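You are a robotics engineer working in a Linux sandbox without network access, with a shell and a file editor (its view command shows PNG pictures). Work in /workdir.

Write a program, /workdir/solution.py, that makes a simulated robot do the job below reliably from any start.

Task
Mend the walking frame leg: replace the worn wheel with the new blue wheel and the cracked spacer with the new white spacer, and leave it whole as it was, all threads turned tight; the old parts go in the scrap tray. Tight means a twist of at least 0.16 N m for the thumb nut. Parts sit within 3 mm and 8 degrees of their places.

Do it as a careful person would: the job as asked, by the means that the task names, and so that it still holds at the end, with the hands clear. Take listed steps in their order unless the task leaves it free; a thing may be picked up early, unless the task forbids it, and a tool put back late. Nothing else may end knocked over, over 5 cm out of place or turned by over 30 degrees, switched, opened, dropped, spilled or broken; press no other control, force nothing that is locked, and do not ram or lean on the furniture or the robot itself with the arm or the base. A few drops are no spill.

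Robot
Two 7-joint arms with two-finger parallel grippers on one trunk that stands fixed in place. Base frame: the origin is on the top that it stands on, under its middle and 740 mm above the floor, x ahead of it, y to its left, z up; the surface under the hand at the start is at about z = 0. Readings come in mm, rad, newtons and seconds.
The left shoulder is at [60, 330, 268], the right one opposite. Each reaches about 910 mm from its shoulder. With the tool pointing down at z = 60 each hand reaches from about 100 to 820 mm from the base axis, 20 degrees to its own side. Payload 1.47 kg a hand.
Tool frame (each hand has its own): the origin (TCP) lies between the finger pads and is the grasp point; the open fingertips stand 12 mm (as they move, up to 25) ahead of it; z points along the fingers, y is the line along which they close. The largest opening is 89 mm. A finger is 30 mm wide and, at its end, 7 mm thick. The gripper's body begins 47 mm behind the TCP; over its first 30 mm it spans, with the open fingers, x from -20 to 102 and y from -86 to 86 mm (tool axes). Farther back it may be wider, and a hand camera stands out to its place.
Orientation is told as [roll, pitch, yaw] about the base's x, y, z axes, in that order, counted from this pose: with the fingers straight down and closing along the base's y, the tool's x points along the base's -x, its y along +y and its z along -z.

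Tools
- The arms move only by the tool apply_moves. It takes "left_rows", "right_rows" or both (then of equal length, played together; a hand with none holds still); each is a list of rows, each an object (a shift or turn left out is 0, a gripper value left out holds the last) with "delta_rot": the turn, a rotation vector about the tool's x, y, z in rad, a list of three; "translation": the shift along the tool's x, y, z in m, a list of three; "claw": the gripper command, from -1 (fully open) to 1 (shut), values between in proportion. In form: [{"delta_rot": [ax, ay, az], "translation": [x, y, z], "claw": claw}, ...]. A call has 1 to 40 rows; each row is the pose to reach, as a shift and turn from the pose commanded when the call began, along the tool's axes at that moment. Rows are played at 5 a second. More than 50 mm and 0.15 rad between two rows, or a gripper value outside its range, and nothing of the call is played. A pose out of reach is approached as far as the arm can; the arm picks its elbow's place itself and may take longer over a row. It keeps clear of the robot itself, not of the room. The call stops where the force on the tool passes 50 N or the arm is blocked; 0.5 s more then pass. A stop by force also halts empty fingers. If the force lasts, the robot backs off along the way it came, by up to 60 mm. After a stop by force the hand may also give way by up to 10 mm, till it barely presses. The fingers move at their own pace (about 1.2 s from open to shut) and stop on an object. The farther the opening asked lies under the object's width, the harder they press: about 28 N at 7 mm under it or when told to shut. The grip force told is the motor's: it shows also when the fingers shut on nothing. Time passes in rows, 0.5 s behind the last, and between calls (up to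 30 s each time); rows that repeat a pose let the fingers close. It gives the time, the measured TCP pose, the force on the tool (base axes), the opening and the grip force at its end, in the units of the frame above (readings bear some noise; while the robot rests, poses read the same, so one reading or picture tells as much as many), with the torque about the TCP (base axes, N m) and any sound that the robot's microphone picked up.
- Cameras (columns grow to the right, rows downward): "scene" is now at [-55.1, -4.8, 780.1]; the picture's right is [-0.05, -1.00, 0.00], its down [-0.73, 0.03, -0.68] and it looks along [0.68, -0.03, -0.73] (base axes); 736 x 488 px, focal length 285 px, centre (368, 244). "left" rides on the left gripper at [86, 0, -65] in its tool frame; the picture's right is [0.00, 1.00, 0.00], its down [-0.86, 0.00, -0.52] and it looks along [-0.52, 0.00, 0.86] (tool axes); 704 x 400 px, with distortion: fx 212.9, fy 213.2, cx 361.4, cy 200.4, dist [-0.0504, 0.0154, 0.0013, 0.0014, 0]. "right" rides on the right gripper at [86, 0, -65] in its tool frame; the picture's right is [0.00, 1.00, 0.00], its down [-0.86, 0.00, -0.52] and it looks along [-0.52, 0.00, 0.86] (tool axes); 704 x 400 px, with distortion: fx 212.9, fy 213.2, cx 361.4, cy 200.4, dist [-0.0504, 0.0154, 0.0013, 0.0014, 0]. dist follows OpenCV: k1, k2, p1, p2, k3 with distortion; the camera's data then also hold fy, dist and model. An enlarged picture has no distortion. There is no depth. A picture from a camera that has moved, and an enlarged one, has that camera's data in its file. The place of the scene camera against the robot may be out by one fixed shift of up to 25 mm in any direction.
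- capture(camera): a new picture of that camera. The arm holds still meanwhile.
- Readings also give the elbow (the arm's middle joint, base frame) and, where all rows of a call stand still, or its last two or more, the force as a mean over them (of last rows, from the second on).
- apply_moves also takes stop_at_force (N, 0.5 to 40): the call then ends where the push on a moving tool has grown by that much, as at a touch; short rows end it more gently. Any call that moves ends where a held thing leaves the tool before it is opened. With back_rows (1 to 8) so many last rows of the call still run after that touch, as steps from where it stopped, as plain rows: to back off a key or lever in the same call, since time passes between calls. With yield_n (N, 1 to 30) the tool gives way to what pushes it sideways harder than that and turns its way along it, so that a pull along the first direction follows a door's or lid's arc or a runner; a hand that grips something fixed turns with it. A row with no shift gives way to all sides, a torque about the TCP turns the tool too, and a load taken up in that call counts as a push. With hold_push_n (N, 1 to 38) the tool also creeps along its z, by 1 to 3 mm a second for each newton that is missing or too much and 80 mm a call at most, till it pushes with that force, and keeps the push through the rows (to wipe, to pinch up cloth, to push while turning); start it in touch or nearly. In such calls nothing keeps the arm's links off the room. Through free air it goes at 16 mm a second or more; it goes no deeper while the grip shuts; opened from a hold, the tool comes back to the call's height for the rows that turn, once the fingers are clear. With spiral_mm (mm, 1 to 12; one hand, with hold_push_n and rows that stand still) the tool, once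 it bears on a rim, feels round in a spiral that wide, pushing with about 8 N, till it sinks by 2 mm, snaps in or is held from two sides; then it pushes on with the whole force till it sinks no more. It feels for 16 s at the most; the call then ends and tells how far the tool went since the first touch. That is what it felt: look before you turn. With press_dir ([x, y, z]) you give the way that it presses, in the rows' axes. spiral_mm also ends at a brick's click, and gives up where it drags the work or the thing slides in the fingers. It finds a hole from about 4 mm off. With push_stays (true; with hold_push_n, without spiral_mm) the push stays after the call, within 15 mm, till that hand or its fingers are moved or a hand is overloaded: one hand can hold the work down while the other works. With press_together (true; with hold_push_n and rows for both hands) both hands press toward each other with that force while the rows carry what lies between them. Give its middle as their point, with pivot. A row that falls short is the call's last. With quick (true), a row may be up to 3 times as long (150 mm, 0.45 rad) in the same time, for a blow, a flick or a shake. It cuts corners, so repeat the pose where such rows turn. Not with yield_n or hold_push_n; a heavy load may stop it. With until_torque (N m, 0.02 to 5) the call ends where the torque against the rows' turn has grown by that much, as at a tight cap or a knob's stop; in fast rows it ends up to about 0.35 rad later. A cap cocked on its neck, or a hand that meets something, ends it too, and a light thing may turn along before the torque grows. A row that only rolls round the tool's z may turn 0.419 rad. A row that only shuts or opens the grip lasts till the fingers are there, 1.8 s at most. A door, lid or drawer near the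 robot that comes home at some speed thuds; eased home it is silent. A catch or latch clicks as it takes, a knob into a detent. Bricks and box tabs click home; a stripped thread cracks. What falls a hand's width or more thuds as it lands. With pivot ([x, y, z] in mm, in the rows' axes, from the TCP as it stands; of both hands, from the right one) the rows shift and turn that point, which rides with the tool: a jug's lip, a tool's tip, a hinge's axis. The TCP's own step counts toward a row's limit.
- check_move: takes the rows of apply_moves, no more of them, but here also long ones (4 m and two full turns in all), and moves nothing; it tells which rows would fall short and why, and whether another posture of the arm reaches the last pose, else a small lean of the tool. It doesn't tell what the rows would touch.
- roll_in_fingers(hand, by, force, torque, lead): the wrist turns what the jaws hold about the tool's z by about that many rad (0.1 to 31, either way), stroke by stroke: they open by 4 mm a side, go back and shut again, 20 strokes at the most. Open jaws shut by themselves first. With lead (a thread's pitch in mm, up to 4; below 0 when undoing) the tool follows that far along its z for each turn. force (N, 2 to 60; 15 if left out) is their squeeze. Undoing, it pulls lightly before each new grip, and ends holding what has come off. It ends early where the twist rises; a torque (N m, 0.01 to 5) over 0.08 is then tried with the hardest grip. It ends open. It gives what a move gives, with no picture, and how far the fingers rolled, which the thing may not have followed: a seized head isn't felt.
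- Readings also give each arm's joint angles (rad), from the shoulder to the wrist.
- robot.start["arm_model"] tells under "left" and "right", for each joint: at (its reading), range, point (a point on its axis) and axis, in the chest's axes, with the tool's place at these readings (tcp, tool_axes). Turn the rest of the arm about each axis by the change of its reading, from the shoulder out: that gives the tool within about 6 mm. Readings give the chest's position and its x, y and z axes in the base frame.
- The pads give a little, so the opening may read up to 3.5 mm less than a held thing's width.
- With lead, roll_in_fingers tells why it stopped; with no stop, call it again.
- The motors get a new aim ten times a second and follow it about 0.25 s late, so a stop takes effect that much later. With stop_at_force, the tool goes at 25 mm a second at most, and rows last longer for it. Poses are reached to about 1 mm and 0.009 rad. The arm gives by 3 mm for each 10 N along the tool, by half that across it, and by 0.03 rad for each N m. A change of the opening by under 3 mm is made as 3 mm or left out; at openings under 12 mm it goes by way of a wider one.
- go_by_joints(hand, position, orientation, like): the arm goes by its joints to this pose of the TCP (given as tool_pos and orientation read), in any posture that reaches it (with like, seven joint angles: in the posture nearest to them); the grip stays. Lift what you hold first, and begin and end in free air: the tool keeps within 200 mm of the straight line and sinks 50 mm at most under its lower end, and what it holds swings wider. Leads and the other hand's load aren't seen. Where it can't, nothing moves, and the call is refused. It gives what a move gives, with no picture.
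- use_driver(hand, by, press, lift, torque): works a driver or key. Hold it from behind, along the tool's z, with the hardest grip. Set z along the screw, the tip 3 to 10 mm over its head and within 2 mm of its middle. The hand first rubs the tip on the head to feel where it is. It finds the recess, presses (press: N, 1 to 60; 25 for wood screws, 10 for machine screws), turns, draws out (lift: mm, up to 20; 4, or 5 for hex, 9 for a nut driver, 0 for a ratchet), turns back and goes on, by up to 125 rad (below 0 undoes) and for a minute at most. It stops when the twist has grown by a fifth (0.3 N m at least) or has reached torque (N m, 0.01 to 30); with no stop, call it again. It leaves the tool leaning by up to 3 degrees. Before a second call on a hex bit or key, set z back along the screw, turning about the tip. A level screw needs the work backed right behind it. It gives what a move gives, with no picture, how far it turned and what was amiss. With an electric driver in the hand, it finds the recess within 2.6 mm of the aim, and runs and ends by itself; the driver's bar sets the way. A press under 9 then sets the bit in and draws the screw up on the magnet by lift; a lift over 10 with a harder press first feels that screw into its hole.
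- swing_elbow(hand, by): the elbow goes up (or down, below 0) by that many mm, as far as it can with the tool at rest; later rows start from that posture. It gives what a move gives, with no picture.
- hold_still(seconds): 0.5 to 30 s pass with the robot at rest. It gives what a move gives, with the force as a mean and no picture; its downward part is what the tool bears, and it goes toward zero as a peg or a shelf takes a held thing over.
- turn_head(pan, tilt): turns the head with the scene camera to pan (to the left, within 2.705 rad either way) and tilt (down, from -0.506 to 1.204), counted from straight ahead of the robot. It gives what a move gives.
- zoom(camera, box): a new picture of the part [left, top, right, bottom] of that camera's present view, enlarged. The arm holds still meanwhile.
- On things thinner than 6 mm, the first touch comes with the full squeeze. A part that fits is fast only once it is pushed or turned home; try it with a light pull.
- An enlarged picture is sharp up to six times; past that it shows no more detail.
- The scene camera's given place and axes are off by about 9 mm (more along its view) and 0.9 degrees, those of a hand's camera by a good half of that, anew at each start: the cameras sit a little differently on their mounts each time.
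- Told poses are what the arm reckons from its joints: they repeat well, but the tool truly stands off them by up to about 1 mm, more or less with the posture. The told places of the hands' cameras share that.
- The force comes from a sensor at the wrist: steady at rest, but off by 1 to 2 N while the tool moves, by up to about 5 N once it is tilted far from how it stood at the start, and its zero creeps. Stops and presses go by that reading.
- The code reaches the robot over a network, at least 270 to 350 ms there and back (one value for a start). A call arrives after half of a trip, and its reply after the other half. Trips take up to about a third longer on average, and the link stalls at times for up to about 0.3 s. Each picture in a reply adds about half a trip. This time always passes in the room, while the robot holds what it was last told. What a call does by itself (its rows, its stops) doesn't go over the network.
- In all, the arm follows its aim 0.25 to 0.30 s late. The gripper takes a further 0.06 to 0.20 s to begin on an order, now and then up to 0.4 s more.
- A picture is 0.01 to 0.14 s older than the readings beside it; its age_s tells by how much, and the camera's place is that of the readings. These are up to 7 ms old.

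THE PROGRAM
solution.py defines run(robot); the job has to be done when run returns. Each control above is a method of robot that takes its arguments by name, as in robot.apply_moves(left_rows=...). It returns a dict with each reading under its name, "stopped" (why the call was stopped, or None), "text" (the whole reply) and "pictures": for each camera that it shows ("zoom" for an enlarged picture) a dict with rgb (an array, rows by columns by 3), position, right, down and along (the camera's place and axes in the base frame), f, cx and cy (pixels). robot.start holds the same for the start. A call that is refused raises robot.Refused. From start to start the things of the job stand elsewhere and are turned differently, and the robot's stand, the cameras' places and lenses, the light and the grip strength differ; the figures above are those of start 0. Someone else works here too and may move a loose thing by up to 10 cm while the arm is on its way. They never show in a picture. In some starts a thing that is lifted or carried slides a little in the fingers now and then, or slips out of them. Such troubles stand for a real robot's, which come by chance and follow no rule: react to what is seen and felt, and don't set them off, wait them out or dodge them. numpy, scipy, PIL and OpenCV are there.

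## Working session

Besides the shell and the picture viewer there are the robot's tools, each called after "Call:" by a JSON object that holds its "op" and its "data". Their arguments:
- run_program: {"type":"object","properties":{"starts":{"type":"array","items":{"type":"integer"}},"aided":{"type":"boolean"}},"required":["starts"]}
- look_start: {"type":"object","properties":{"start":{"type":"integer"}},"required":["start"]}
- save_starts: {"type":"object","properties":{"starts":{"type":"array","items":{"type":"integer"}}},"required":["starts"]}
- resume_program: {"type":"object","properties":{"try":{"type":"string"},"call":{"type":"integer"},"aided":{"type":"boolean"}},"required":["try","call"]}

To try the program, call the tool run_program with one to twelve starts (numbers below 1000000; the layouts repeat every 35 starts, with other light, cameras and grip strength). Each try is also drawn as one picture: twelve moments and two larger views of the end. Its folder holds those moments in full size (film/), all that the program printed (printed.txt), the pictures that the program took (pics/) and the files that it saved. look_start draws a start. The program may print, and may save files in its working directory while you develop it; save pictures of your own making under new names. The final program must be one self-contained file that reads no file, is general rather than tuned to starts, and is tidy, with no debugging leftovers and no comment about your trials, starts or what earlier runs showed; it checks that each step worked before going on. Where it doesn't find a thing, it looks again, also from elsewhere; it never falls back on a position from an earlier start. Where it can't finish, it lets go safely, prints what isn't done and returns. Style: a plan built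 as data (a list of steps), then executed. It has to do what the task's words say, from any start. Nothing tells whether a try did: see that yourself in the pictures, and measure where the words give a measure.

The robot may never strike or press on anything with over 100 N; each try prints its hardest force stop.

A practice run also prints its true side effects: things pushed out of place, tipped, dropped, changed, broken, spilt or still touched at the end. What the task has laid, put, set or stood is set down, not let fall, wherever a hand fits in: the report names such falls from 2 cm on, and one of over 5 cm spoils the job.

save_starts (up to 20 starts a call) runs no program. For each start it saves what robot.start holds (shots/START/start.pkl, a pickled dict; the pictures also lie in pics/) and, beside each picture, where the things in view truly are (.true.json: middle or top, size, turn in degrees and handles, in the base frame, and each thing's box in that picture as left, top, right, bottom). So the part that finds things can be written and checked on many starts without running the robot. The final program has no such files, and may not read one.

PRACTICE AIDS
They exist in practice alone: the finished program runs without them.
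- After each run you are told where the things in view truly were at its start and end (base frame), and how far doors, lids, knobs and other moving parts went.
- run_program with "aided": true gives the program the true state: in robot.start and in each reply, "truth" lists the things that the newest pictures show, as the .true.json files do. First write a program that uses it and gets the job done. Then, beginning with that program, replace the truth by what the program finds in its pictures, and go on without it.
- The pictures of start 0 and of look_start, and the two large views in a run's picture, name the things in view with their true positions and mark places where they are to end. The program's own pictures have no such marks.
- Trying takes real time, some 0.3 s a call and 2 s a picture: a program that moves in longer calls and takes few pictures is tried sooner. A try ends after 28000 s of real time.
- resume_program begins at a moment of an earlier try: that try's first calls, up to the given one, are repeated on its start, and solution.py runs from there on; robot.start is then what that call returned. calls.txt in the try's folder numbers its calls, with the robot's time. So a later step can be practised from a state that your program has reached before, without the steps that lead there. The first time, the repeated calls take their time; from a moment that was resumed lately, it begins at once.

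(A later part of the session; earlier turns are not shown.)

```bash
cd /workdir && wc -l src/*.py && cat src/a_geometry.py src/b_choice.py
```

```text
  433 src/a_geometry.py
  158 src/b_choice.py
   84 src/c_picture.py
  215 src/d1_vision.py
   99 src/d2_scene.py
  185 src/e_arm.py
  514 src/f_job.py
 1688 total
"""Mend the walking frame leg: swap its worn wheel and cracked spacer for new ones.

Lengths are in mm, angles in rad and forces in N, all in the robot's base frame.
A hand's pose is (x, y, z, heading, tilt): the place of the TCP, the direction in which
the hand's camera stands out, and the hand's lean toward that side.  The pads stay
upright in every such pose, so each of them can take an upright round part.
"""
import itertools
from dataclasses import dataclass, field

import cv2
import numpy as np
from scipy.optimize import least_squares, minimize
from scipy.spatial.transform import Rotation

UP = np.array([0.0, 0.0, 1.0])


class Trouble(Exception):
    """Something did not work out; the step may be tried again."""


class OutOfHand(Trouble):
    """A part can't be found, or can't be reached where it is."""


def unit(v):
    return v / np.maximum(np.linalg.norm(v, axis=-1, keepdims=True), 1e-9)


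def dot(a, b):
    return np.sum(a * b, axis=-1)


def level(angle):
    """The level unit vector that points along this angle."""
    return np.stack([np.cos(angle), np.sin(angle), np.zeros_like(angle, dtype=float)], axis=-1)


def wrapped(angle):
    return (angle + np.pi) % (2 * np.pi) - np.pi


def at_height(point, z):
    return np.array([point[0], point[1], z], float)


# ---------------------------------------------------------------- the things of the job

@dataclass(frozen=True)
class Kind:
    """A round part; heights count from its underside."""
    colour: str
    outline: tuple      # (radius, height) corners of its side, from the bottom up
    seat: float         # height of its underside when it sits on the axle
    rise: float         # how far above that it stays until it is screwed or pressed home
    grip_from: float    # how far down its side the fingertips may go
    axle_tilts: tuple   # leans of the hand with which it can come off or go on the axle
    rests: tuple = (1, 0)       # upward share of its axis in each way that it can rest on a level
    bore: tuple = (4.3, 4.3)    # radius of the hole's mouth below and on top

    @property
    def height(self):
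        return self.outline[-1][1]

    @property
    def radius(self):
        return max(r for r, _ in self.outline)

    @property
    def width(self):
        """Its width where the fingers take it."""
        return 2 * max(r for r, z in self.outline if z > self.grip_from + 5)

    def under_middle(self, upness):
        """How far it reaches below its middle when its axis has this upward share."""
        return max(upness * (self.height / 2 - z) + np.sqrt(max(1 - upness ** 2, 0)) * r
                   for r, z in ((self.width / 2, 0), *self.outline))


WHEEL_OUTLINE = ((62.5, 7), (62.5, 19), (52, 24), (47, 24), (15, 19), (15, 38))
SPACER_OUTLINE = ((12, 0), (12, 16))
ANY_TILT = (0.0, -0.26, 0.26, -0.52, 0.52, -0.78)
PAST_THE_AXLE = (0.52,)     # an upright hand would meet the axle's tip with its palm
KINDS = {
    "end cap": Kind("red", ((9, 0), (9, 13.5), (4.9, 18)), 135, 7, 1.5, (0.0,), (1, 0, -0.7, -1), (4.3, 0)),
    "thumb nut": Kind("black", ((15.8, 0), (15.8, 16)), 115.5, 8, 1.5, (0.0,)),
    "steel collar": Kind("steel", ((12, 0), (12, 9)), 106, 0, 1.5, (0.0,)),
    "worn wheel": Kind("grey", WHEEL_OUTLINE, 68, 0, 21, ANY_TILT, (1,)),
    "blue wheel": Kind("blue", WHEEL_OUTLINE, 68, 0, 21, ANY_TILT, (1,)),
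    "cracked spacer": Kind("yellow", SPACER_OUTLINE, 52, 0, 1.5, PAST_THE_AXLE),
    "white spacer": Kind("white", SPACER_OUTLINE, 52, 0, 1.5, PAST_THE_AXLE),
}
NEW_PARTS, FASTENERS = ("blue wheel", "white spacer"), ("end cap", "thumb nut")
AXLE_TOP, AXLE_RADIUS = 145.0, 4.0
THREAD_PITCH = 1.25
TRAY_HALF, TRAY_WALL, TRAY_FLOOR = (115.0, 80.0), 26.0, 4.0
# The leaflet is a wedge: half its width, and the (depth, height) corners of its side.
LEAFLET_HALF, LEAFLET_SIDE = 210.0, ((96.5, 0.0), (-56.5, 265.0), (-96.5, 0.0))
# Base plate, clamps and tube of the leg: from and to (counted from the axle), half width, height.
LEG_BLOCKS = ((-37, 197, 47, 13), (72, 168, 37, 58), (-30, 272, 14, 49))


@dataclass
class Part:
    name: str
    place: str                  # "axle", "bench", "tray", "hand", or "perch": on top of something else
    base: np.ndarray = None     # the middle of its underside; None while it is not found
    axis: np.ndarray = field(default_factory=UP.copy)
    fast: bool = False          # screwed or pressed home
    lost_at: np.ndarray = None  # where to begin looking for it

    @property
    def kind(self):
        return KINDS[self.name]

    @property
    def middle(self):
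        return self.base + self.axis * self.kind.height / 2

    @property
    def upright(self):
        return self.axis[2] > 0.9

    def width_along(self, direction):
        return self.kind.height if abs(self.axis @ direction) > 0.7 else self.kind.width

    def lose(self, near):
        self.place, self.base, self.axis = "bench", None, UP.copy()
        self.lost_at = None if near is None else at_height(near, 0)


# ---------------------------------------------------------------- room: distances to solids

def block(middle, angle, half, height):
    along, across = level(angle), level(angle + np.pi / 2)

    def distance(points):
        d = points - at_height(middle, 0)
        out = np.stack([abs(d @ along) - half[0], abs(d @ across) - half[1], d[..., 2] - height], axis=-1)
        return np.linalg.norm(np.maximum(out, 0), axis=-1) + np.minimum(out.max(axis=-1), 0)
    return distance


def post(base, radius, height):
    def distance(points):
        d = points - base
        side = np.hypot(d[..., 0], d[..., 1]) - radius
        end = abs(d[..., 2] - height / 2) - height / 2
        return np.hypot(np.maximum(side, 0), np.maximum(end, 0)) + np.minimum(np.maximum(side, end), 0)
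    return distance


def wedge(middle, axes, spare):
    """The leaflet; the columns of axes are its depth, width and height directions."""
    corners = np.array(LEAFLET_SIDE)
    edges = np.roll(corners, -1, axis=0) - corners

    def distance(points):
        d = (points - middle) @ axes
        to = d[..., None, ::2] - corners
        share = np.clip(dot(to, edges) / dot(edges, edges), 0, 1)
        side = np.linalg.norm(to - share[..., None] * edges, axis=-1).min(axis=-1)
        inside = (edges[:, 0] * to[..., 1] > edges[:, 1] * to[..., 0]).all(axis=-1)
        side, end = np.where(inside, -side, side), abs(d[..., 1]) - LEAFLET_HALF
        outside = np.hypot(np.maximum(side, 0), np.maximum(end, 0))
        return outside + np.minimum(np.maximum(side, end), 0) - spare
    return distance


class World:
    """What is known of the bench."""

    def __init__(self):
        self.parts = {name: Part(name, "bench" if name in NEW_PARTS else "axle", fast=name in FASTENERS)
                      for name in KINDS}
        self.axle = None            # the axle's foot on the bench top
        self.leg_angle = None       # direction from the axle along the leg
        self.tray = None            # middle, angle of its long side
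        self.leaflet = None         # middle of its foot, axes
        self.bare_spots = None      # points on the bench top, and how far it is bare all round each

    def set_axle(self, point):
        self.axle = at_height(point, 0)
        for part in self.parts.values():
            if part.place == "axle":
                part.base = at_height(point, part.kind.seat)

    def solids(self):
        """(name, distance function) of all that a hand has to keep clear of."""
        found = [("axle", post(self.axle, AXLE_RADIUS + 2, AXLE_TOP))]
        for name, (start, end, half, height) in zip(("cradle", "cradle", "tube"), LEG_BLOCKS):
            middle = self.axle + level(self.leg_angle) * (start + end) / 2
            found.append((name, block(middle, self.leg_angle, ((end - start) / 2, half), height)))
        if self.leaflet is not None:
            found.append(("leaflet", wedge(*self.leaflet, spare=10)))
        if self.tray is not None:
            middle, angle = self.tray
            for turn in range(4):
                out, length = TRAY_HALF[turn % 2], TRAY_HALF[1 - turn % 2]
                side = angle + turn * np.pi / 2
                found.append(("tray", block(middle + level(side) * (out - 2), side, (3, length), TRAY_WALL)))
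        for part in self.parts.values():
            if part.place != "hand" and part.base is not None:
                kind = part.kind
                name = "axle" if part.place == "axle" else part.name
                if part.upright:
                    found.append((name, post(part.base, kind.width / 2, kind.height)))
                    found.append((name, post(part.base, kind.radius, min(kind.height, 25))))
                else:
                    reach = np.hypot(kind.radius, kind.height / 2)
                    found.append((name, post(at_height(part.middle, 0), reach, part.middle[2] + kind.radius)))
        return found

    def in_tray(self, points):
        return block(*self.tray, TRAY_HALF, np.inf)(points) < 0

    def settled(self, part, place):
        """Whether the part is at the place: on the axle, right down it; on the bench, clear of the wheel."""
        if part.place != place:
            return False
        if place == "axle":
            return part.base[2] < part.kind.seat + part.kind.rise + 5
        return place == "tray" or np.linalg.norm(part.base - self.axle) > 100

    def floor_under(self, point):
        start, end, half, plate_top = LEG_BLOCKS[0]
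        along, across = (point - self.axle) @ level(self.leg_angle + np.array([0, np.pi / 2])).T
        if start < along < end and abs(across) < half:
            return plate_top
        return TRAY_FLOOR if self.in_tray(point) else 0.0

    def hides(self, part, points, eye):
        """For each point: whether another thing takes it up or stands between it and the eye."""
        sights = points[:, None] + unit(eye - points)[:, None] * np.geomspace(4, 350, 16)[:, None]
        return np.any([distance(sights).min(axis=1) < 0 for name, distance in self.solids()
                       if name not in (part.name, "tray", "cradle")], axis=0)

    def patches(self, near, perches):
        """(point, reach) of level patches that cover the bench, the nearest first, and what a part may fall on."""
        grid = [self.axle + (x, y, 0) for x in (-240, 0, 240) for y in range(-480, 481, 240)]
        patches = [(point, 135) for point in (near, *sorted(grid, key=lambda point: np.linalg.norm(point - near)))]
        if perches:
            start, end, _, height = LEG_BLOCKS[0]
            patches.insert(1, (self.axle + level(self.leg_angle) * (start + end) / 2 + UP * height, (end - start) / 2))
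            patches[1:1] = [(part.base + UP * 21, part.kind.radius) for part in self.parts.values()
                            if part.kind.radius > 30 and part.place != "hand" and part.base is not None]
        return patches


# ---------------------------------------------------------------- the arm's shape and reach

SHOULDER = np.array([60.0, 330.0, 268.0])
UPPER_ARM, FOREARM = (293.0, 52.5), (342.5, 77.5)       # length along the link, offset of the elbow
WRIST_BACK, WRIST_OFFSET = 247.0, 76.0
MAX_STRETCH, MAX_TWIST, MIN_BEND, MAX_SKEW = 640.0, 2.75, 0.35, 0.12
TIP_DEPTH, PAD_HALF = 25.3, 15.0                        # fingertips ahead of the TCP when nearly shut
OPEN_BY = 22.0                                          # opening beyond a part's width


def tool_axes(poses):
    """The tool's x, y and z axes as columns."""
    heading, tilt = poses[..., 3], poses[..., 4, None]
    out = level(heading)
    return np.stack([out * np.cos(tilt) - UP * np.sin(tilt), level(heading - np.pi / 2),
                     -out * np.sin(tilt) - UP * np.cos(tilt)], axis=-1)


def raised(poses, by):
    return poses + np.array([0, 0, by, 0, 0])


def downward(tilt):
    """Straight down, in the frame of a tool with this lean."""
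    return np.array([np.sin(tilt), 0, np.cos(tilt)])


def grip_offset(kind, tilt):
    """Where the middle of an upright part's underside lies in the tool frame when it is held."""
    toward_low_corner = 7.0 * np.clip(tilt / 0.3, -1, 1)
    below = kind.grip_from + (PAD_HALF - abs(toward_low_corner)) * abs(np.sin(tilt))
    return np.array([toward_low_corner + below * np.sin(tilt), 0, TIP_DEPTH + below * np.cos(tilt)])


def pose_for(point, offset, heading, tilt):
    """The pose(s) in which the tool-frame offset lies at the point."""
< truncated lines 316-339 >
...kind.height / 2)]])
    one = unit(np.cross(axis, [0, 1, 0]))
    two = np.cross(axis, one)
    return np.array([[*(offset + 12 * axis + (kind.radius - 12) * (np.cos(a) * one + np.sin(a) * two)), 13]
                     for a in np.arange(16) * np.pi / 8])


class Reach:
    """What one arm can do with its elbow up."""

    def __init__(self, sign):
        self.sign = sign
        self.shoulder = SHOULDER * [1, sign, 1]

    def outward(self, points):
        d = points[..., :2] - self.shoulder[:2]
        return np.arctan2(d[..., 1], d[..., 0])

    def posture(self, poses):
        """Stretch, wrist twist and wrist bend, the elbow, and balls that cover the links."""
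        axes = tool_axes(poses)
        x, z = axes[..., 0], axes[..., 2]
        upper, fore = np.hypot(*UPPER_ARM), np.hypot(*FOREARM)
        flange = poses[:, :3] - WRIST_BACK * z
        along = unit(flange - self.shoulder)
        for _ in range(6):
            offset = unit(along - dot(along, z)[:, None] * z)
            wrist = flange - WRIST_OFFSET * offset
            span = wrist - self.shoulder
            stretch, flat = np.linalg.norm(span, axis=-1), unit(span * [1, 1, 0])
            lean = np.arctan2(dot(span, flat), span[:, 2])

            def corner(near, far):
                return np.arccos(np.clip((near ** 2 + stretch ** 2 - far ** 2) / (2 * near * stretch), -1, 1))

            def leaning(angle):
                return flat * np.sin(angle)[:, None] + UP * np.cos(angle)[:, None]
            along = leaning(lean + corner(fore, upper) + np.arctan2(*FOREARM[::-1]))
        elbow = self.shoulder + upper * leaning(lean - corner(upper, fore))
        upward = leaning(lean - corner(upper, fore) - np.arctan2(*UPPER_ARM[::-1]))
        aside = np.cross(UP, flat)
        middles = ([wrist - along * back for back in (0, 70, 140, 210)]
                   + [elbow + aside * shift for shift in (-40, 0, 40)]
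                   + [self.shoulder + upward * out for out in (130, 190, 250)])
        radii = np.array([62, 55, 52, 55, 55, 55, 55, 62, 60, 58])
        twist = np.arctan2(-dot(np.cross(offset, x), z), dot(offset, x))
        bend = np.arccos(np.clip(dot(along, z), -1, 1))
        return stretch, twist, bend, elbow, np.stack(middles, axis=1), radii

    def margins(self, poses, solids, gap, load=None, touching=()):
        """For each pose: how far it is from the arm's limits and from the nearest solid.

        Both are in mm and below 0 where the pose won't do.  Fingers and load may meet
        the solids named in touching, and the rest of the hand may come closer to them.
        """
        stretch, twist, bend, _, links, link_radii = self.posture(poses)
        turn = poses[:, 3] - self.outward(poses)
        turned = np.maximum(abs(twist), abs(turn) - 0.3)
        skew = np.maximum(-poses[:, 4] - 0.45, 0) * abs(np.sin(turn))       # this makes the elbow drift
        out = np.linalg.norm(poses[:, :2] - self.shoulder[:2], axis=-1)
        limits = np.min([MAX_STRETCH - stretch, 100 * (MAX_TWIST - turned), 100 * (bend - MIN_BEND),
                         400 * (MAX_SKEW - skew), out - 230], axis=0)
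        room = np.full(len(poses), 60.0)
        good = limits > -60
        tips = finger_balls(gap) if load is None else np.vstack([finger_balls(gap), load])
        balls = np.vstack([tips, body_balls(gap)])
        points = poses[good, None, :3] + np.einsum("nij,kj->nki", tool_axes(poses[good]), balls[:, :3])
        points = np.concatenate([points, links[good]], axis=1)
        radii = np.concatenate([balls[:, 3], link_radii])
        radii[:len(tips)] += 2
        radii[len(tips):] += 5
        least = (points[:, len(tips):, 2] - radii[len(tips):]).min(axis=1) * 4
        for name, distance in solids:
            first, worth = (len(tips), 3) if name in touching else (0, 1)
            least = np.minimum(least, worth * (distance(points[:, first:]) - radii[first:]).min(axis=1))
        room[good] = np.minimum(least, 60)
        return limits, room

    def best_heading(self, point, offset, tilt, lift, solids, gap, load=None, touching=(), near=None, only=None,
                     least_room=0):
        """(cost, pose) of the best way to bring the offset straight down to the point, or None."""
        turns = np.linspace(-2.8, 2.8, 29) if only is None else wrapped(only - self.outward(point) + np.array([0.0]))
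        headings = self.outward(point) + turns
        poses = pose_for(point, offset, headings, tilt)
        column = np.concatenate([raised(poses, lift * share) for share in (0, 0.5, 1)])
        limits, room = (m.reshape(3, -1).min(axis=0) for m in self.margins(column, solids, gap, load, touching))
        cost = np.maximum(0, 45 - limits) + 1.5 * np.maximum(0, 25 - room)
        cost += 3 * abs(headings - (self.outward(point) if near is None else near))
        cost += 10 * np.maximum(0, -room)
        cost[(limits < 0) | (room < least_room)] = np.inf
        best = np.argmin(cost)
        return (cost[best], poses[best]) if np.isfinite(cost[best]) else None

    def route(self, start, goal, solids, gap, load=None, touching=()):
        """Way points from start to goal through free air: the lowest roomy way that is found."""
        ends = self.margins(np.array([start, goal]), solids, gap, load, touching)
        low = min(start[2], goal[2])
        ways = [[start, goal]]
        for z in low + np.array([0, 30, 60, 100, 140, 180, 230, 280, 330]):
            ways.append([start, raised(start, max(0, z - start[2])), raised(goal, max(0, z - goal[2])), goal])
        chance = np.random.default_rng(0)
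        inward = -np.append(level(self.outward((start + goal) / 2)), [0, 0])
        for size in np.linspace(0.3, 1.3, 250):
            middle = [start + share * (goal - start) + size * inward * chance.uniform(0, 150)
                      + size * chance.uniform([-90, -90, 0, -0.8, 0], [90, 90, 220, 0.8, 0])
                      for share in np.sort(chance.choice([0, 0, 0.5, 1, 1], 2))]
            ways.append([start, *middle, goal])
        for want, tried in ((20, ways[:10]), (10, ways), (0, ways)):
            least_limit = min(want / 2, ends[0].min() - (1 if ends[0].min() > 0 else 20))
            least_room = min(want, ends[1].min() - 1)
            for way in tried:
                limits, room = self.margins(between(way, 12, 0.1), solids, gap, load, touching)
                if limits.min() >= least_limit and room.min() >= least_room:
                    return way
        raise Trouble("no free way for the arm")


def between(way, step, turn):
    """Poses along the way points, at most step and turn apart."""
    poses = []
    for a, b in zip(way, way[1:]):
        count = int(np.ceil(max(np.linalg.norm((b - a)[:3]) / step, np.linalg.norm((b - a)[3:]) / turn, 0.1)))
        poses.extend(a + (b - a) * (i + 1) / count for i in range(count))
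    return np.array(poses)


# ---------------------------------------------------------------- choosing hand, grip and place

@dataclass
class Transfer:
    """One carry: the hand, its poses at both ends, and where the part is left."""
    side: str
    take: np.ndarray
    put: np.ndarray
    place: str
    spot: np.ndarray
    cost: float
    open_by: float = OPEN_BY


REACH = {"left": Reach(1), "right": Reach(-1)}
HOVER = 48.0


def lift_from(place, spot):
    """How far a part rises from its spot until it, and the empty fingers, are in free air."""
    return AXLE_TOP + 22 - spot[2] if place == "axle" else HOVER


def spots_for(world, part, place):
    """(cost, point) of the spots at this place that could take the part, best first."""
    kind = part.kind
    if place == "axle":
        return [(0.0, at_height(world.axle, kind.seat))]
    if place == "tray":
        middle, angle = world.tray
        offsets = ([(u, 0) for u in (-32, 32)] if kind.radius > 30
                   else itertools.product((-80, -62, 62, 80), (-35, 0, 35)))
        return [(0.0, at_height(middle + u * level(angle) + v * level(angle + np.pi / 2), TRAY_FLOOR))
                for u, v in offsets]
    spots, bare = world.bare_spots
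    spots = spots[(bare > kind.radius + 15) & ~world.in_tray(spots)]
    room = np.min([distance(spots + 10 * UP) for name, distance in world.solids() if name != part.name], axis=0)
    room -= kind.radius
    cost = 0.12 * np.linalg.norm(spots - world.axle, axis=1) + 0.8 * np.maximum(0, 70 - room)
    return [(cost[i], spots[i]) for i in np.argsort(cost) if room[i] > 32]


def station(world, side, part, place, spot, tilt, near=None):
    """(cost, pose) for taking or leaving the upright part at a spot with this lean, or None."""
    kind = part.kind
    if place == "axle" and tilt not in kind.axle_tilts:
        return None
    offset = grip_offset(kind, tilt)
    if offset[2] - TIP_DEPTH > kind.height - 3:
        return None
    solids = [solid for solid in world.solids() if solid[0] != part.name]
    load = load_balls(kind, offset, -downward(tilt)) if place == "tray" else None
    touching = ("axle", "cradle", "tube") if place == "axle" else ()
    return REACH[side].best_heading(spot, offset, tilt, lift_from(place, spot), solids,
                                    kind.width + OPEN_BY, load, touching, near)


def best_put(world, side, part, place, tilt, near=None, tries=10, onward=None):
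    """(cost, pose, spot) for leaving the part; onward(spot) gives the cost of what follows from there."""
    best = None
    for spot_cost, spot in spots_for(world, part, place):
        found = station(world, side, part, place, spot, tilt, near)
        later = 0.0 if found is None or onward is None else onward(spot)
        if found is None or later is None:
            continue
        if best is None or spot_cost + found[0] + later < best[0]:
            best = (spot_cost + found[0] + later, found[1], spot)
        tries -= 1
        if tries == 0:
            break
    return best


def choose_transfer(world, part, place, side_costs):
    """The best carry toward the place (straight there, or to a spot on the bench to take it anew), or None."""
    grips = list(itertools.product(REACH, ANY_TILT))

    def grip_cost(side, tilt):
        return side_costs[side] + 45 * abs(tilt)

    takes = {grip: found for grip in grips
             if (found := station(world, grip[0], part, part.place, part.base, grip[1]))}
    options = []
    for (side, tilt), (cost, pose) in takes.items():
        if put := best_put(world, side, part, place, tilt, pose[3]):
            options.append(Transfer(side, pose, put[1], place, put[2], cost + put[0] + grip_cost(side, tilt)))
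    if place != "bench" and takes and min((option.cost for option in options), default=np.inf) > 95:
        ends = {grip: put[0] + grip_cost(*grip) for grip in grips
                if (put := best_put(world, grip[0], part, place, grip[1]))}
        if ends:
            last_side, last_tilt = last = min(ends, key=ends.get)

            def onward(spot):
                again = station(world, last_side, part, "bench", spot, last_tilt)
                return again and again[0] + ends[last]
            for side, tilt in sorted(takes, key=lambda grip: takes[grip][0] + grip_cost(*grip))[:3]:
                cost, pose = takes[side, tilt]
                if put := best_put(world, side, part, "bench", tilt, pose[3], 25, onward):
                    options.append(Transfer(side, pose, put[1], "bench", put[2],
                                            cost + put[0] + grip_cost(side, tilt) + 10))
    return min(options, key=lambda option: option.cost, default=None)


# Leans of the hand for taking a part that has fallen, and for leaving it more nearly upright, to settle.
RESCUE_TILTS = ((0.26, -0.78), (0.52, -0.52), (0.52, -0.78), (0.0, -0.78), (-0.52, 0.52), (-0.78, 0.52),
                (-0.26, 0.52), (0.0, 0.0), (-0.26, -0.26), (-0.52, -0.52), (0.26, 0.26))
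RESCUE_OPEN_BY = 13.0


def rescue_grip(part, upness, take_tilt, put_tilt, shifts):
    """Where in the tool frame the fallen part's middle should lie so that the fingertips stay off the bench."""
    middles = np.array([(x, 0, z) for x in shifts for z in range(12, 24)], float)

    def fingers_below(tilt, part_upness):
        corner = PAD_HALF * abs(np.sin(tilt)) + TIP_DEPTH * np.cos(tilt)
        return corner - middles @ downward(tilt) - part.kind.under_middle(part_upness)
    cost = np.maximum(fingers_below(put_tilt, upness), 0) + 0.6 * middles[:, 2] + 0.2 * abs(middles[:, 0])
    return middles[np.argmin(cost + 10 * np.maximum(fingers_below(take_tilt, part.axis[2]) + 1.2, 0))]


def likeness(pose, poses):
    """How many of the poses are much like this one."""
    return sum(np.linalg.norm((pose - other) * [1, 1, 1, 20, 20]) < 8 for other in poses)


def choose_rescue(world, part, side_costs, failed):
    """The best carry that stands a fallen part up on the bench, or at least brings it into the open, or None.

    failed holds the poses in which the fingers did not get it.
    """
    kind, takes = part.kind, []
    solids = [solid for solid in world.solids() if solid[0] != part.name]
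    bearing = np.arctan2(part.axis[1], part.axis[0])
    quarters = (None,) if abs(part.axis[2]) > 0.9 else range(4) if abs(part.axis[2]) < 0.2 else (0, 2)
    for side, (take_tilt, put_tilt), quarter, shifts in itertools.product(REACH, RESCUE_TILTS, quarters,
                                                                          (range(-8, 9), [-9], [9])):
        heading = None if quarter is None else bearing + quarter * np.pi / 2
        axis = part.axis @ tool_axes(np.array([0, 0, 0, heading or 0.0, take_tilt]))
        upness = -axis @ downward(put_tilt)
        upness = abs(upness) if kind.bore[1] else upness
        if upness < part.axis[2] - 0.01:
            continue
        grip = rescue_grip(part, upness, take_tilt, put_tilt, shifts)
        gap = (kind.height if quarter in (1, 3) else kind.width) + RESCUE_OPEN_BY
        if take := REACH[side].best_heading(part.middle, grip, take_tilt, HOVER, solids, gap, only=heading,
                                            least_room=-7):
            cost = take[0] + side_costs[side] + 200 * (1 - upness) + 4 * grip[2] + abs(grip[0])
            takes.append((cost + 150 * likeness(take[1], failed), side, take[1], grip, put_tilt))
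    options, spots = [], [spot for _, spot in spots_for(world, part, "bench")[:90:3]]
    for cost, side, take, grip, put_tilt in sorted(takes, key=lambda take: take[0])[:12]:
        for spot in spots:
            if put := REACH[side].best_heading(spot + UP * (kind.height / 2 + 4), grip, put_tilt, HOVER, solids,
                                               kind.width + OPEN_BY, near=take[3], least_room=15):
                far = 0.05 * np.linalg.norm(spot - world.axle)
                options.append(Transfer(side, take, put[1], "bench", spot, cost + put[0] + far, RESCUE_OPEN_BY))
    return min(options, key=lambda option: option.cost, default=None)
```

```bash
cd /workdir && cat src/f_job.py
```

```text
# ---------------------------------------------------------------- the job

TRIES = 8
NUT_TWIST = 0.25            # N m, with a margin over what counts as tight
CLEAR_FIT, FAIR_FIT, FAINT_FIT = 0.48, 0.37, 0.24       # edge scores
# Places to look from: the turn of the hand from straight outward, and its height over the thing.
CALIBRATION_LOOKS = ((0, 148), (1.3, 148), (1.3, 63), (0, 63), (-1.3, 63), (-1.3, 148))
CLOSE_LOOKS = ((0, 75), (1.3, 75), (-1.3, 75), (0, 190), (2.2, 190), (-2.2, 190))
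HIGH_LOOKS = ((1.5, 260), (-1.5, 260))


class Job:
    def __init__(self, robot):
        self.robot = robot
        self.world = World()
        self.head = Camera(robot, "scene")
        self.arms = {side: Arm(robot, side) for side in REACH}
        self.active = None          # the arm that is out over the bench
        self.failed_grips = []      # poses in which the fingers did not get their part

    # ---- getting about

    def call_out(self, side, toward):
        """Makes this arm the one that works, with the other one parked."""
        arm = self.arms[side]
        if self.active is not arm:
            self.park()
            self.active = arm
            arm.unfold(arm.high_over(toward))
        if not arm.calibrated:
            self.calibrate(arm)
        return arm

    def arm_for(self, point):
        """The working arm, or else the one that is nearer to the point."""
        nearer = min(REACH, key=lambda side: np.linalg.norm(point - REACH[side].shoulder))
        return self.call_out(self.active.side if self.active else nearer, point)

    def park(self):
        if arm := self.active:
            self.go_high(arm)
            arm.unfold(arm.parking)
            self.active = None

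    def go_high(self, arm):
        """Gets the hand above all things, from where the arm can go on by its joints."""
        try:
            self.go(arm, arm.high_over(arm.position))
        except Trouble:
            self.check_hold(arm)
            arm.rise(330)
            if arm.position[2] < 280:
                raise

    def travel(self, arm, goal, opening=None):
        if arm.elbow_astray:
            self.go_high(arm)
            arm.unfold(arm.high_over(arm.position))
        self.go(arm, goal, opening)

    def go(self, arm, goal, opening=None):
        gap = max(arm.gap, opening or 0)
        way = arm.reach.route(arm.pose, goal, self.world.solids(), gap, arm.load)
        stopped = arm.follow(way[1:], opening=opening)
        self.check_hold(arm)
        if stopped or np.linalg.norm(arm.position - goal[:3]) > 5:
            raise Trouble("the arm did not get through")

    @staticmethod
    def check_hold(arm):
        if arm.lost_hold:
            raise Trouble(f"the {arm.hold.part.name} slipped out of the fingers")

    # ---- looking

    def look_round(self):
        """Finds the leg, the leaflet and the tray; the hand camera's sight of the cap corrects the scene camera."""
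        self.park()
        for arm in self.arms.values():
            arm.rise(PARKING[2] + 20, step=ROW_STEP)
            arm.unfold(arm.parking)
        self.robot.turn_head(pan=0.0, tilt=0.95)
        self.head.view_data, self.head.mount = self.robot.capture(camera="scene")["pictures"]["scene"], np.zeros(6)
        scene = self.head.picture(np.array([500.0, 0.0, 0.0]), 440)
        survey, cap = Survey(scene), self.world.parts["end cap"]
        self.world.set_axle(survey.axle())
        survey.tell(self.world)
        ray = unit(cap.middle - scene.eye)
        self.arm_for(cap.base)
        shift = cap.middle - scene.eye
        self.head.mount[:3] = (shift - ray * (shift @ ray)) @ scene.axes
        Survey(Picture(scene.data, self.head.mount)).tell(self.world)

    def calibrate(self, arm):
        """Finds the hand camera's error from pictures of a standing part, and with it that part's place."""
        world = self.world
        known = [part for part in world.parts.values() if part.base is not None and part.upright]
        stack = sorted((part for part in known if part.place == "axle"), key=lambda part: part.base[2])
        marks = [(part, arm.viewpoints(part.middle, CALIBRATION_LOOKS, world.solids()))
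                 for part in stack[-1:] + [part for part in known if part.place in ("bench", "tray")]]
        for part, poses in sorted(marks, key=lambda mark: -len(mark[1]))[:3]:
            sightings = []
            for pose in poses:
                self.travel(arm, pose, WIDEST)
                reach = 20 if sightings else 70
                picture = arm.picture(part.middle, part.kind.radius + reach + 15)
                for _, base, _ in candidates(picture, part.kind, part.base, reach, [1])[:1]:
                    score, measured = sized_up(picture, part.kind, base, UP)
                    if score > FAIR_FIT:
                        part.base = base
                        sightings.append((picture, measured))
            if len(sightings) >= 4:
                mount, part.base, misfit = solve_mount(sightings, part)
                if misfit < 15:
                    arm.mount, arm.calibrated = mount, True
                    if part.place == "axle":
                        world.set_axle(part.base)
                    return
        raise Trouble(f"the {arm.side} camera could not be calibrated")

    def outlooks(self, near):
        """Brings a camera to one place after another that overlooks the point, and yields it."""
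        for turn in (2.1, -2.1):
            arm = self.arm_for(near)
            self.travel(arm, arm.high_over(near) + [0, 0, -30, turn, 0], WIDEST)
            yield arm
        for point, look in zip((near, self.world.axle), HIGH_LOOKS):
            arm = self.arm_for(near)
            for pose in arm.viewpoints(point + [50, 0, 0], [look], self.world.solids()):
                self.travel(arm, pose, WIDEST)
                yield arm
        self.park()
        yield self.head

    def look_at_tray(self):
        middle = self.world.tray[0]
        corners = middle + box_corners((-150, 150), (-150, 150), TRAY_WALL)
        for camera in self.outlooks(middle):
            if camera.view.shows(corners).all():
                if tray := find_tray(camera.picture(middle, 260)):
                    self.world.tray = tray
                    return
        raise Trouble("the scrap tray is not in sight")

    def note(self, part, base, axis):
        """Takes down where a loose part was seen."""
        part.base, part.axis = base, axis
        lowest = part.middle[2] - part.kind.under_middle(axis[2])
        part.place = "perch" if lowest > 9 else "tray" if self.world.in_tray(part.middle) else "bench"

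    def sightings(self, part):
        """Looks from one place after another, and yields (score, base, axis) of where the part may be."""
        world, doubtful, told = self.world, [], []
        near = world.axle if part.lost_at is None else part.lost_at

        def best_untold():
            fresh = [fit for fit in doubtful if all(np.linalg.norm(fit[1] - base) > 20 for base in told)]
            return max(fresh, default=(0, None, None), key=lambda fit: fit[0])

        def tell(least, most):
            for _ in range(most):
                if (fit := best_untold())[0] > least:
                    told.append(fit[1])
                    yield fit
        for camera in self.outlooks(near):
            if part.lost_at is not None and self.seen_on_axle(camera, part, FAINT_FIT):
                return
            for point, reach in world.patches(near, perches=part.lost_at is not None):
                if best_untold()[0] < CLEAR_FIT and camera.view.faces(point):
                    picture = camera.picture(point + UP * part.kind.height / 2, 1.3 * reach + 0.6 * part.kind.radius)
                    doubtful += find_part(picture, world, part, point, reach)
            yield from tell(FAIR_FIT, 2)
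        yield from tell(FAINT_FIT, 3)

    def search(self, part):
        """Looks for the part until a close look bears a sighting out."""
        first_time, near = part.lost_at is None, part.lost_at
        for score, base, axis in self.sightings(part):
            self.note(part, base, axis)
            if first_time and score > CLEAR_FIT:
                return
            for side in sorted(REACH, key=self.side_costs().get):
                if self.arms[side].viewpoints(part.middle, CLOSE_LOOKS, self.world.solids()):
                    if self.look_closely(self.call_out(side, part.base), part, from_here=False):
                        return
                    break
            part.lose(near)

    def seen_on_axle(self, camera, part, least):
        middle = self.world.axle + UP * (part.kind.seat + AXLE_TOP + part.kind.height) / 2
        if not camera.view.faces(middle):
            return False
        picture = camera.picture(middle, max(middle[2] - part.kind.seat, part.kind.radius) + 20)
        score, base = find_on_axle(picture, part.kind, self.world.axle)
        if score > least:
            part.place, part.base, part.axis = "axle", at_height(self.world.axle, base[2]), UP.copy()
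        return score > least

    def watch(self, arm, part):
        """Finds the loose part exactly, looking on while it moves; tells whether it was seen."""
        for _ in range(5):
            before = part.middle
            floor = before[2] - part.kind.under_middle(part.axis[2])
            if part.place != "perch":
                floor = self.world.floor_under(before)
            for reach in (20, 80):
                picture = arm.picture(before, part.kind.radius + reach + 15)
                fits = find_part(picture, self.world, part, at_height(before, floor), reach)
                if fits and (sized := sized_up(picture, part.kind, *fits[0][1:]))[0] > FAIR_FIT:
                    break
            else:
                return False
            (_, base, axis), measured = fits[0], sized[1]
            self.note(part, measured if part.place == "perch" or measured[2] > base[2] + 7 else base, axis)
            if np.linalg.norm(part.middle - before) < 3:
                break
        return True

    def look_closely(self, arm, part, from_here=True):
        """Watches the part, if need be from other sides; it counts as lost if it is not seen."""
        if from_here and self.watch(arm, part):
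            return True
        for pose in arm.viewpoints(part.middle, CLOSE_LOOKS, self.world.solids())[:3]:
            self.travel(arm, pose, WIDEST)
            if self.watch(arm, part):
                return True
        part.lose(part.middle)
        return False

    # ---- taking

    def take(self, arm, part, pose, open_by):
        """Takes the part up; tells whether it did, and not that the part was no longer as planned."""
        planned, axis, lift = part.middle, part.axis, lift_from(part.place, part.base)
        opening = part.width_along(tool_axes(pose)[:, 1]) + open_by
        self.travel(arm, raised(pose, lift), opening)
        if part.place != "axle":
            over = arm.position
            if (not self.look_closely(arm, part) or np.linalg.norm(part.middle - planned) > 12
                    or abs(part.axis @ axis) < 0.985):
                return False
            pose = pose + [*(part.middle - planned), 0, 0]
            if np.linalg.norm(arm.position - over) > 1:
                self.travel(arm, raised(pose, lift), opening)
        self.failed_grips.append(pose)
        self.grip(arm, part, pose, lift)
        self.failed_grips.pop()
        if part.fast:
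            {"end cap": self.pull_off, "thumb nut": self.screw_off}[part.name](arm)
            part.fast = False
        part.place = "hand"
        arm.rise(pose[2] + lift, step=5)
        self.check_hold(arm)
        return True

    @staticmethod
    def grip(arm, part, pose, lift):
        """Sinks from lift above the pose and shuts the fingers on the part."""
        kind = part.kind
        clear = raised(pose, min(2 * kind.under_middle(part.axis[2]) - kind.grip_from + 5, lift))
        if (arm.follow([raised(pose, lift), clear], step=8, stop_at_force=5)
                or arm.follow([pose], step=3, stop_at_force=5)):
            raise Trouble(f"the fingers met something over the {part.name}")
        arm.settle(pose)
        arm.open_to(0)
        if not -4 < arm.gap - part.width_along(arm.axes[:, 1]) < 2:
            raise Trouble(f"the fingers missed the {part.name}")
        middle, axis = (part.middle - arm.position) @ arm.axes * [1, 0, 1], part.axis @ arm.axes
        axis = unit(axis * ([0, 1, 0] if abs(axis[1]) > 0.7 else [1, 0, 1]))
        arm.hold = Hold(part, middle - axis * kind.height / 2, axis, arm.gap)

    @staticmethod
    def pull_off(arm):
        start = arm.position[2]
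        if not arm.strain(1, 42, lambda: arm.heard("pop") or arm.position[2] > start + 7):
            raise Trouble("the end cap does not come off")

    @staticmethod
    def screw_off(arm):
        for _ in range(6):
            stopped = arm.do("roll_in_fingers", hand=arm.side, by=-20, lead=-THREAD_PITCH, force=30)
            if stopped and "come off" in stopped:
                return
        raise Trouble("the thumb nut does not come off")

    # ---- leaving

    def let_go(self, arm, place):
        part, middle = arm.hold.part, arm.held_middle
        height = min(arm.held_base[2], AXLE_TOP - 4) if place == "axle" else self.world.floor_under(middle)
        part.place, part.axis = place, UP.copy()
        part.base = at_height(self.world.axle if place == "axle" else middle, height)
        arm.hold = None
        arm.open_to(part.kind.width + OPEN_BY)
        arm.rise(arm.position[2] + lift_from(place, part.base))

    def set_down(self, arm, put, spot, place):
        part = arm.hold.part
        axes = tool_axes(put)
        middle = axes @ (arm.hold.offset + arm.hold.axis * part.kind.height / 2)
        above = spot + UP * (part.kind.under_middle((axes @ arm.hold.axis)[2]) + HOVER)
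        self.travel(arm, np.array([*(above - middle), *put[3:]]))
        touched = arm.feel_down(HOVER - 12, 3, step=5) or arm.feel_down(22, 3)
        self.check_hold(arm)
        if not touched or arm.held_lowest > spot[2] + 14:
            raise Trouble(f"the {part.name} found no footing")
        self.let_go(arm, place)
        self.look_closely(arm, part)

    def thread_on(self, arm, put):
        hold = arm.hold
        part = hold.part

        def over_axle(z):
            return pose_for(at_height(self.world.axle, z), hold.offset, put[3], put[4])
        self.travel(arm, over_axle(AXLE_TOP + 22))
        score, offset = find_held(arm.picture(arm.held_middle, 40), arm)
        if score > FAINT_FIT:
            hold.offset = offset
        arm.settle(over_axle(AXLE_TOP + 7))
        rest = part.kind.seat + (0 if part.name == "end cap" else part.kind.rise)
        arm.feel_down(AXLE_TOP + 7 - max(rest - 2, AXLE_TOP - 14), 4, step=1.2)
        if arm.held_base[2] > AXLE_TOP - 5:
            arm.press_down(8, spiral_mm=4)
        for _ in range(5):
            self.check_hold(arm)
            if arm.held_base[2] < rest + 5:
                break
            arm.feel_down(arm.held_base[2] - rest + 4, 6, step=3)
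        else:
            raise Trouble(f"the {part.name} does not go down the axle")
        arm.press_down(6)
        if part.name == "end cap":
            part.fast = arm.strain(-1, 38, lambda: arm.heard("snap"))
        self.check_hold(arm)
        self.let_go(arm, "axle")
        self.check_seat(arm, part, part.kind.seat + part.kind.rise + 5)

    def check_seat(self, arm, part, highest):
        """Looks at the part on the axle, if need be from other sides."""
        above = arm.pose
        for turn in (0, 0.6, -0.6):
            view = pose_for(self.world.axle + UP * (AXLE_TOP + 22), grip_offset(part.kind, 0), above[3] + turn, 0)
            if turn and min(arm.reach.margins(view[None], self.world.solids(), WIDEST))[0] > 0:
                self.travel(arm, view, WIDEST)
            if self.seen_on_axle(arm, part, FAINT_FIT):
                if part.base[2] > highest:
                    raise Trouble(f"the {part.name} does not sit right down")
                return
        part.lose(self.world.axle)
        raise Trouble(f"the {part.name} is not on the axle")

    # ---- the steps of the plan

    def side_costs(self):
        return {side: 0 if self.arms[side] is self.active else 40 for side in REACH}

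    def find(self, name):
        part = self.world.parts[name]
        if part.base is None:
            self.search(part)
        if part.base is None:
            raise OutOfHand(f"the {name} is nowhere to be seen")

    def bring(self, name, place):
        """Carries the part to the place, by way of the bench where it needs another hand or grip."""
        world, part = self.world, self.world.parts[name]
        for _ in range(8):
            self.find(name)
            if world.settled(part, place):
                return
            if place == "tray":
                self.look_at_tray()
            move = choose_transfer(world, part, place, self.side_costs()) if part.upright else None
            if part.place != "axle" and (move is None or likeness(move.take, self.failed_grips) > 1):
                move = choose_rescue(world, part, self.side_costs(), self.failed_grips) or move
            if move is None:
                raise OutOfHand(f"no hand can bring the {name} to the {place}")
            arm = self.call_out(move.side, part.base)
            if not self.take(arm, part, move.take, move.open_by):
                print(f"  the {name} is not as it was")
            elif move.place == "axle":
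                self.thread_on(arm, move.put)
            else:
                self.set_down(arm, move.put, move.spot, move.place)
        raise Trouble(f"the {name} does not get to the {place}")

    def put_away(self, place, *names):
        """Brings the parts to the place; one that has strayed out of sight or reach may wait till later."""
        for name in names:
            try:
                self.bring(name, place)
            except OutOfHand as trouble:
                if self.world.parts[name].place == "axle":
                    raise
                print(f"  {trouble} for now")

    def hand_over_axle(self, part, opening):
        """Brings a hand over the part on the axle; gives the arm, its pose at the part, and the height above it."""
        options = {side: found[0] + cost for side, cost in self.side_costs().items()
                   if (found := station(self.world, side, part, "axle", part.base, 0.0))}
        if not options:
            raise Trouble(f"no hand reaches the {part.name}")
        arm = self.call_out(min(options, key=options.get), part.base)
        pose = station(self.world, arm.side, part, "axle", part.base, 0.0, arm.pose[3])[1]
        lift = lift_from("axle", part.base)
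        self.travel(arm, raised(pose, lift), opening)
        return arm, pose, lift

    def tighten_nut(self):
        nut = self.world.parts["thumb nut"]
        self.bring(nut.name, "axle")
        arm, pose, lift = self.hand_over_axle(nut, nut.kind.width + OPEN_BY)
        self.grip(arm, nut, pose, lift)
        arm.press_down(6)
        arm.hold, nut.fast, stopped = None, True, None
        for _ in range(5):
            stopped = stopped or arm.do("roll_in_fingers", hand=arm.side, by=31, lead=THREAD_PITCH, force=30,
                                        torque=NUT_TWIST)
        arm.open_to(nut.kind.width + OPEN_BY)
        arm.rise(pose[2] + lift)
        self.check_seat(arm, nut, nut.kind.seat + 3)
        if "rose to the torque" not in (stopped or ""):
            raise Trouble("the thumb nut is not tight")

    def press_cap(self):
        """Presses on the cap's top with the shut fingers unless it has snapped home already."""
        cap = self.world.parts["end cap"]
        self.bring(cap.name, "axle")
        if not cap.fast:
            arm, pose, lift = self.hand_over_axle(cap, 0)
            arm.feel_down(lift, 4)
            cap.fast = arm.strain(-1, 38, lambda: arm.heard("snap"))
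            arm.rise(pose[2] + lift)
            arm.open_to(cap.kind.width + OPEN_BY)
            self.check_seat(arm, cap, cap.kind.seat + 1.5)

    def recover(self):
        """Gets the working hand empty and into free air."""
        arm = self.active
        if arm is None:
            return
        if arm.hold and arm.hold.part.place == "hand" and not arm.lost_hold:
            self.rise_clear(arm)
            self.put_aside(arm)
        if arm.hold and arm.hold.part.place == "hand":
            arm.hold.part.lose(arm.position)
        opening = arm.hold.part.kind.width + OPEN_BY if arm.hold else arm.gap
        arm.hold = None
        arm.open_to(max(opening, 40))
        self.rise_clear(arm)

    def rise_clear(self, arm):
        at_axle = np.linalg.norm((arm.position - self.world.axle)[:2]) < 50
        arm.rise(AXLE_TOP + 55 if at_axle else min(arm.position[2] + 30, 110), step=5)

    def put_aside(self, arm):
        """Sets down what the hand holds: on a free spot if there is a way to one, else right where it is."""
        part = arm.hold.part
        try:
            self.check_hold(arm)
            if put := best_put(self.world, arm.side, part, "bench", arm.pose[4], arm.pose[3]):
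                self.set_down(arm, put[1], put[2], "bench")
        except (Trouble, self.robot.Refused) as trouble:
            print(f"  {trouble}")
        if arm.hold and not arm.lost_hold:
            arm.feel_down(arm.held_lowest + 10, 3, step=4)


PLAN = [
    ("look over the bench", Job.look_round, ()),
    ("find the blue wheel", Job.find, ("blue wheel",)),
    ("find the white spacer", Job.find, ("white spacer",)),
    ("pull off the end cap", Job.put_away, ("bench", "end cap")),
    ("unscrew the thumb nut", Job.put_away, ("bench", "thumb nut")),
    ("lift off the steel collar", Job.put_away, ("bench", "steel collar")),
    ("lift off the worn wheel", Job.put_away, ("tray", "worn wheel")),
    ("lift off the cracked spacer", Job.put_away, ("tray", "cracked spacer")),
    ("gather what has strayed", Job.put_away, ("bench", "steel collar", "thumb nut", "end cap")),
    ("fit the white spacer", Job.bring, ("white spacer", "axle")),
    ("fit the blue wheel", Job.bring, ("blue wheel", "axle")),
    ("refit the steel collar", Job.bring, ("steel collar", "axle")),
    ("screw the thumb nut on tight", Job.tighten_nut, ()),
    ("press the end cap on", Job.press_cap, ()),
    ("leave the worn wheel in the scrap tray", Job.bring, ("worn wheel", "tray")),
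    ("leave the cracked spacer in the scrap tray", Job.bring, ("cracked spacer", "tray")),
    ("take the hands clear", Job.park, ()),
]


def attempt(job, action, arguments=()):
    """Tells whether the action went through, and prints why if not."""
    try:
        action(job, *arguments)
        return True
    except (Trouble, job.robot.Refused) as trouble:
        print(f"  {trouble}")
        return False


def run(robot):
    job = Job(robot)
    for number, (words, action, arguments) in enumerate(PLAN):
        for _ in range(TRIES):
            if attempt(job, action, arguments):
                print("done:", words)
                break
            attempt(job, Job.recover)
        else:
            attempt(job, Job.park)
            print("not done:", "; ".join(step[0] for step in PLAN[number:]))
            return
```

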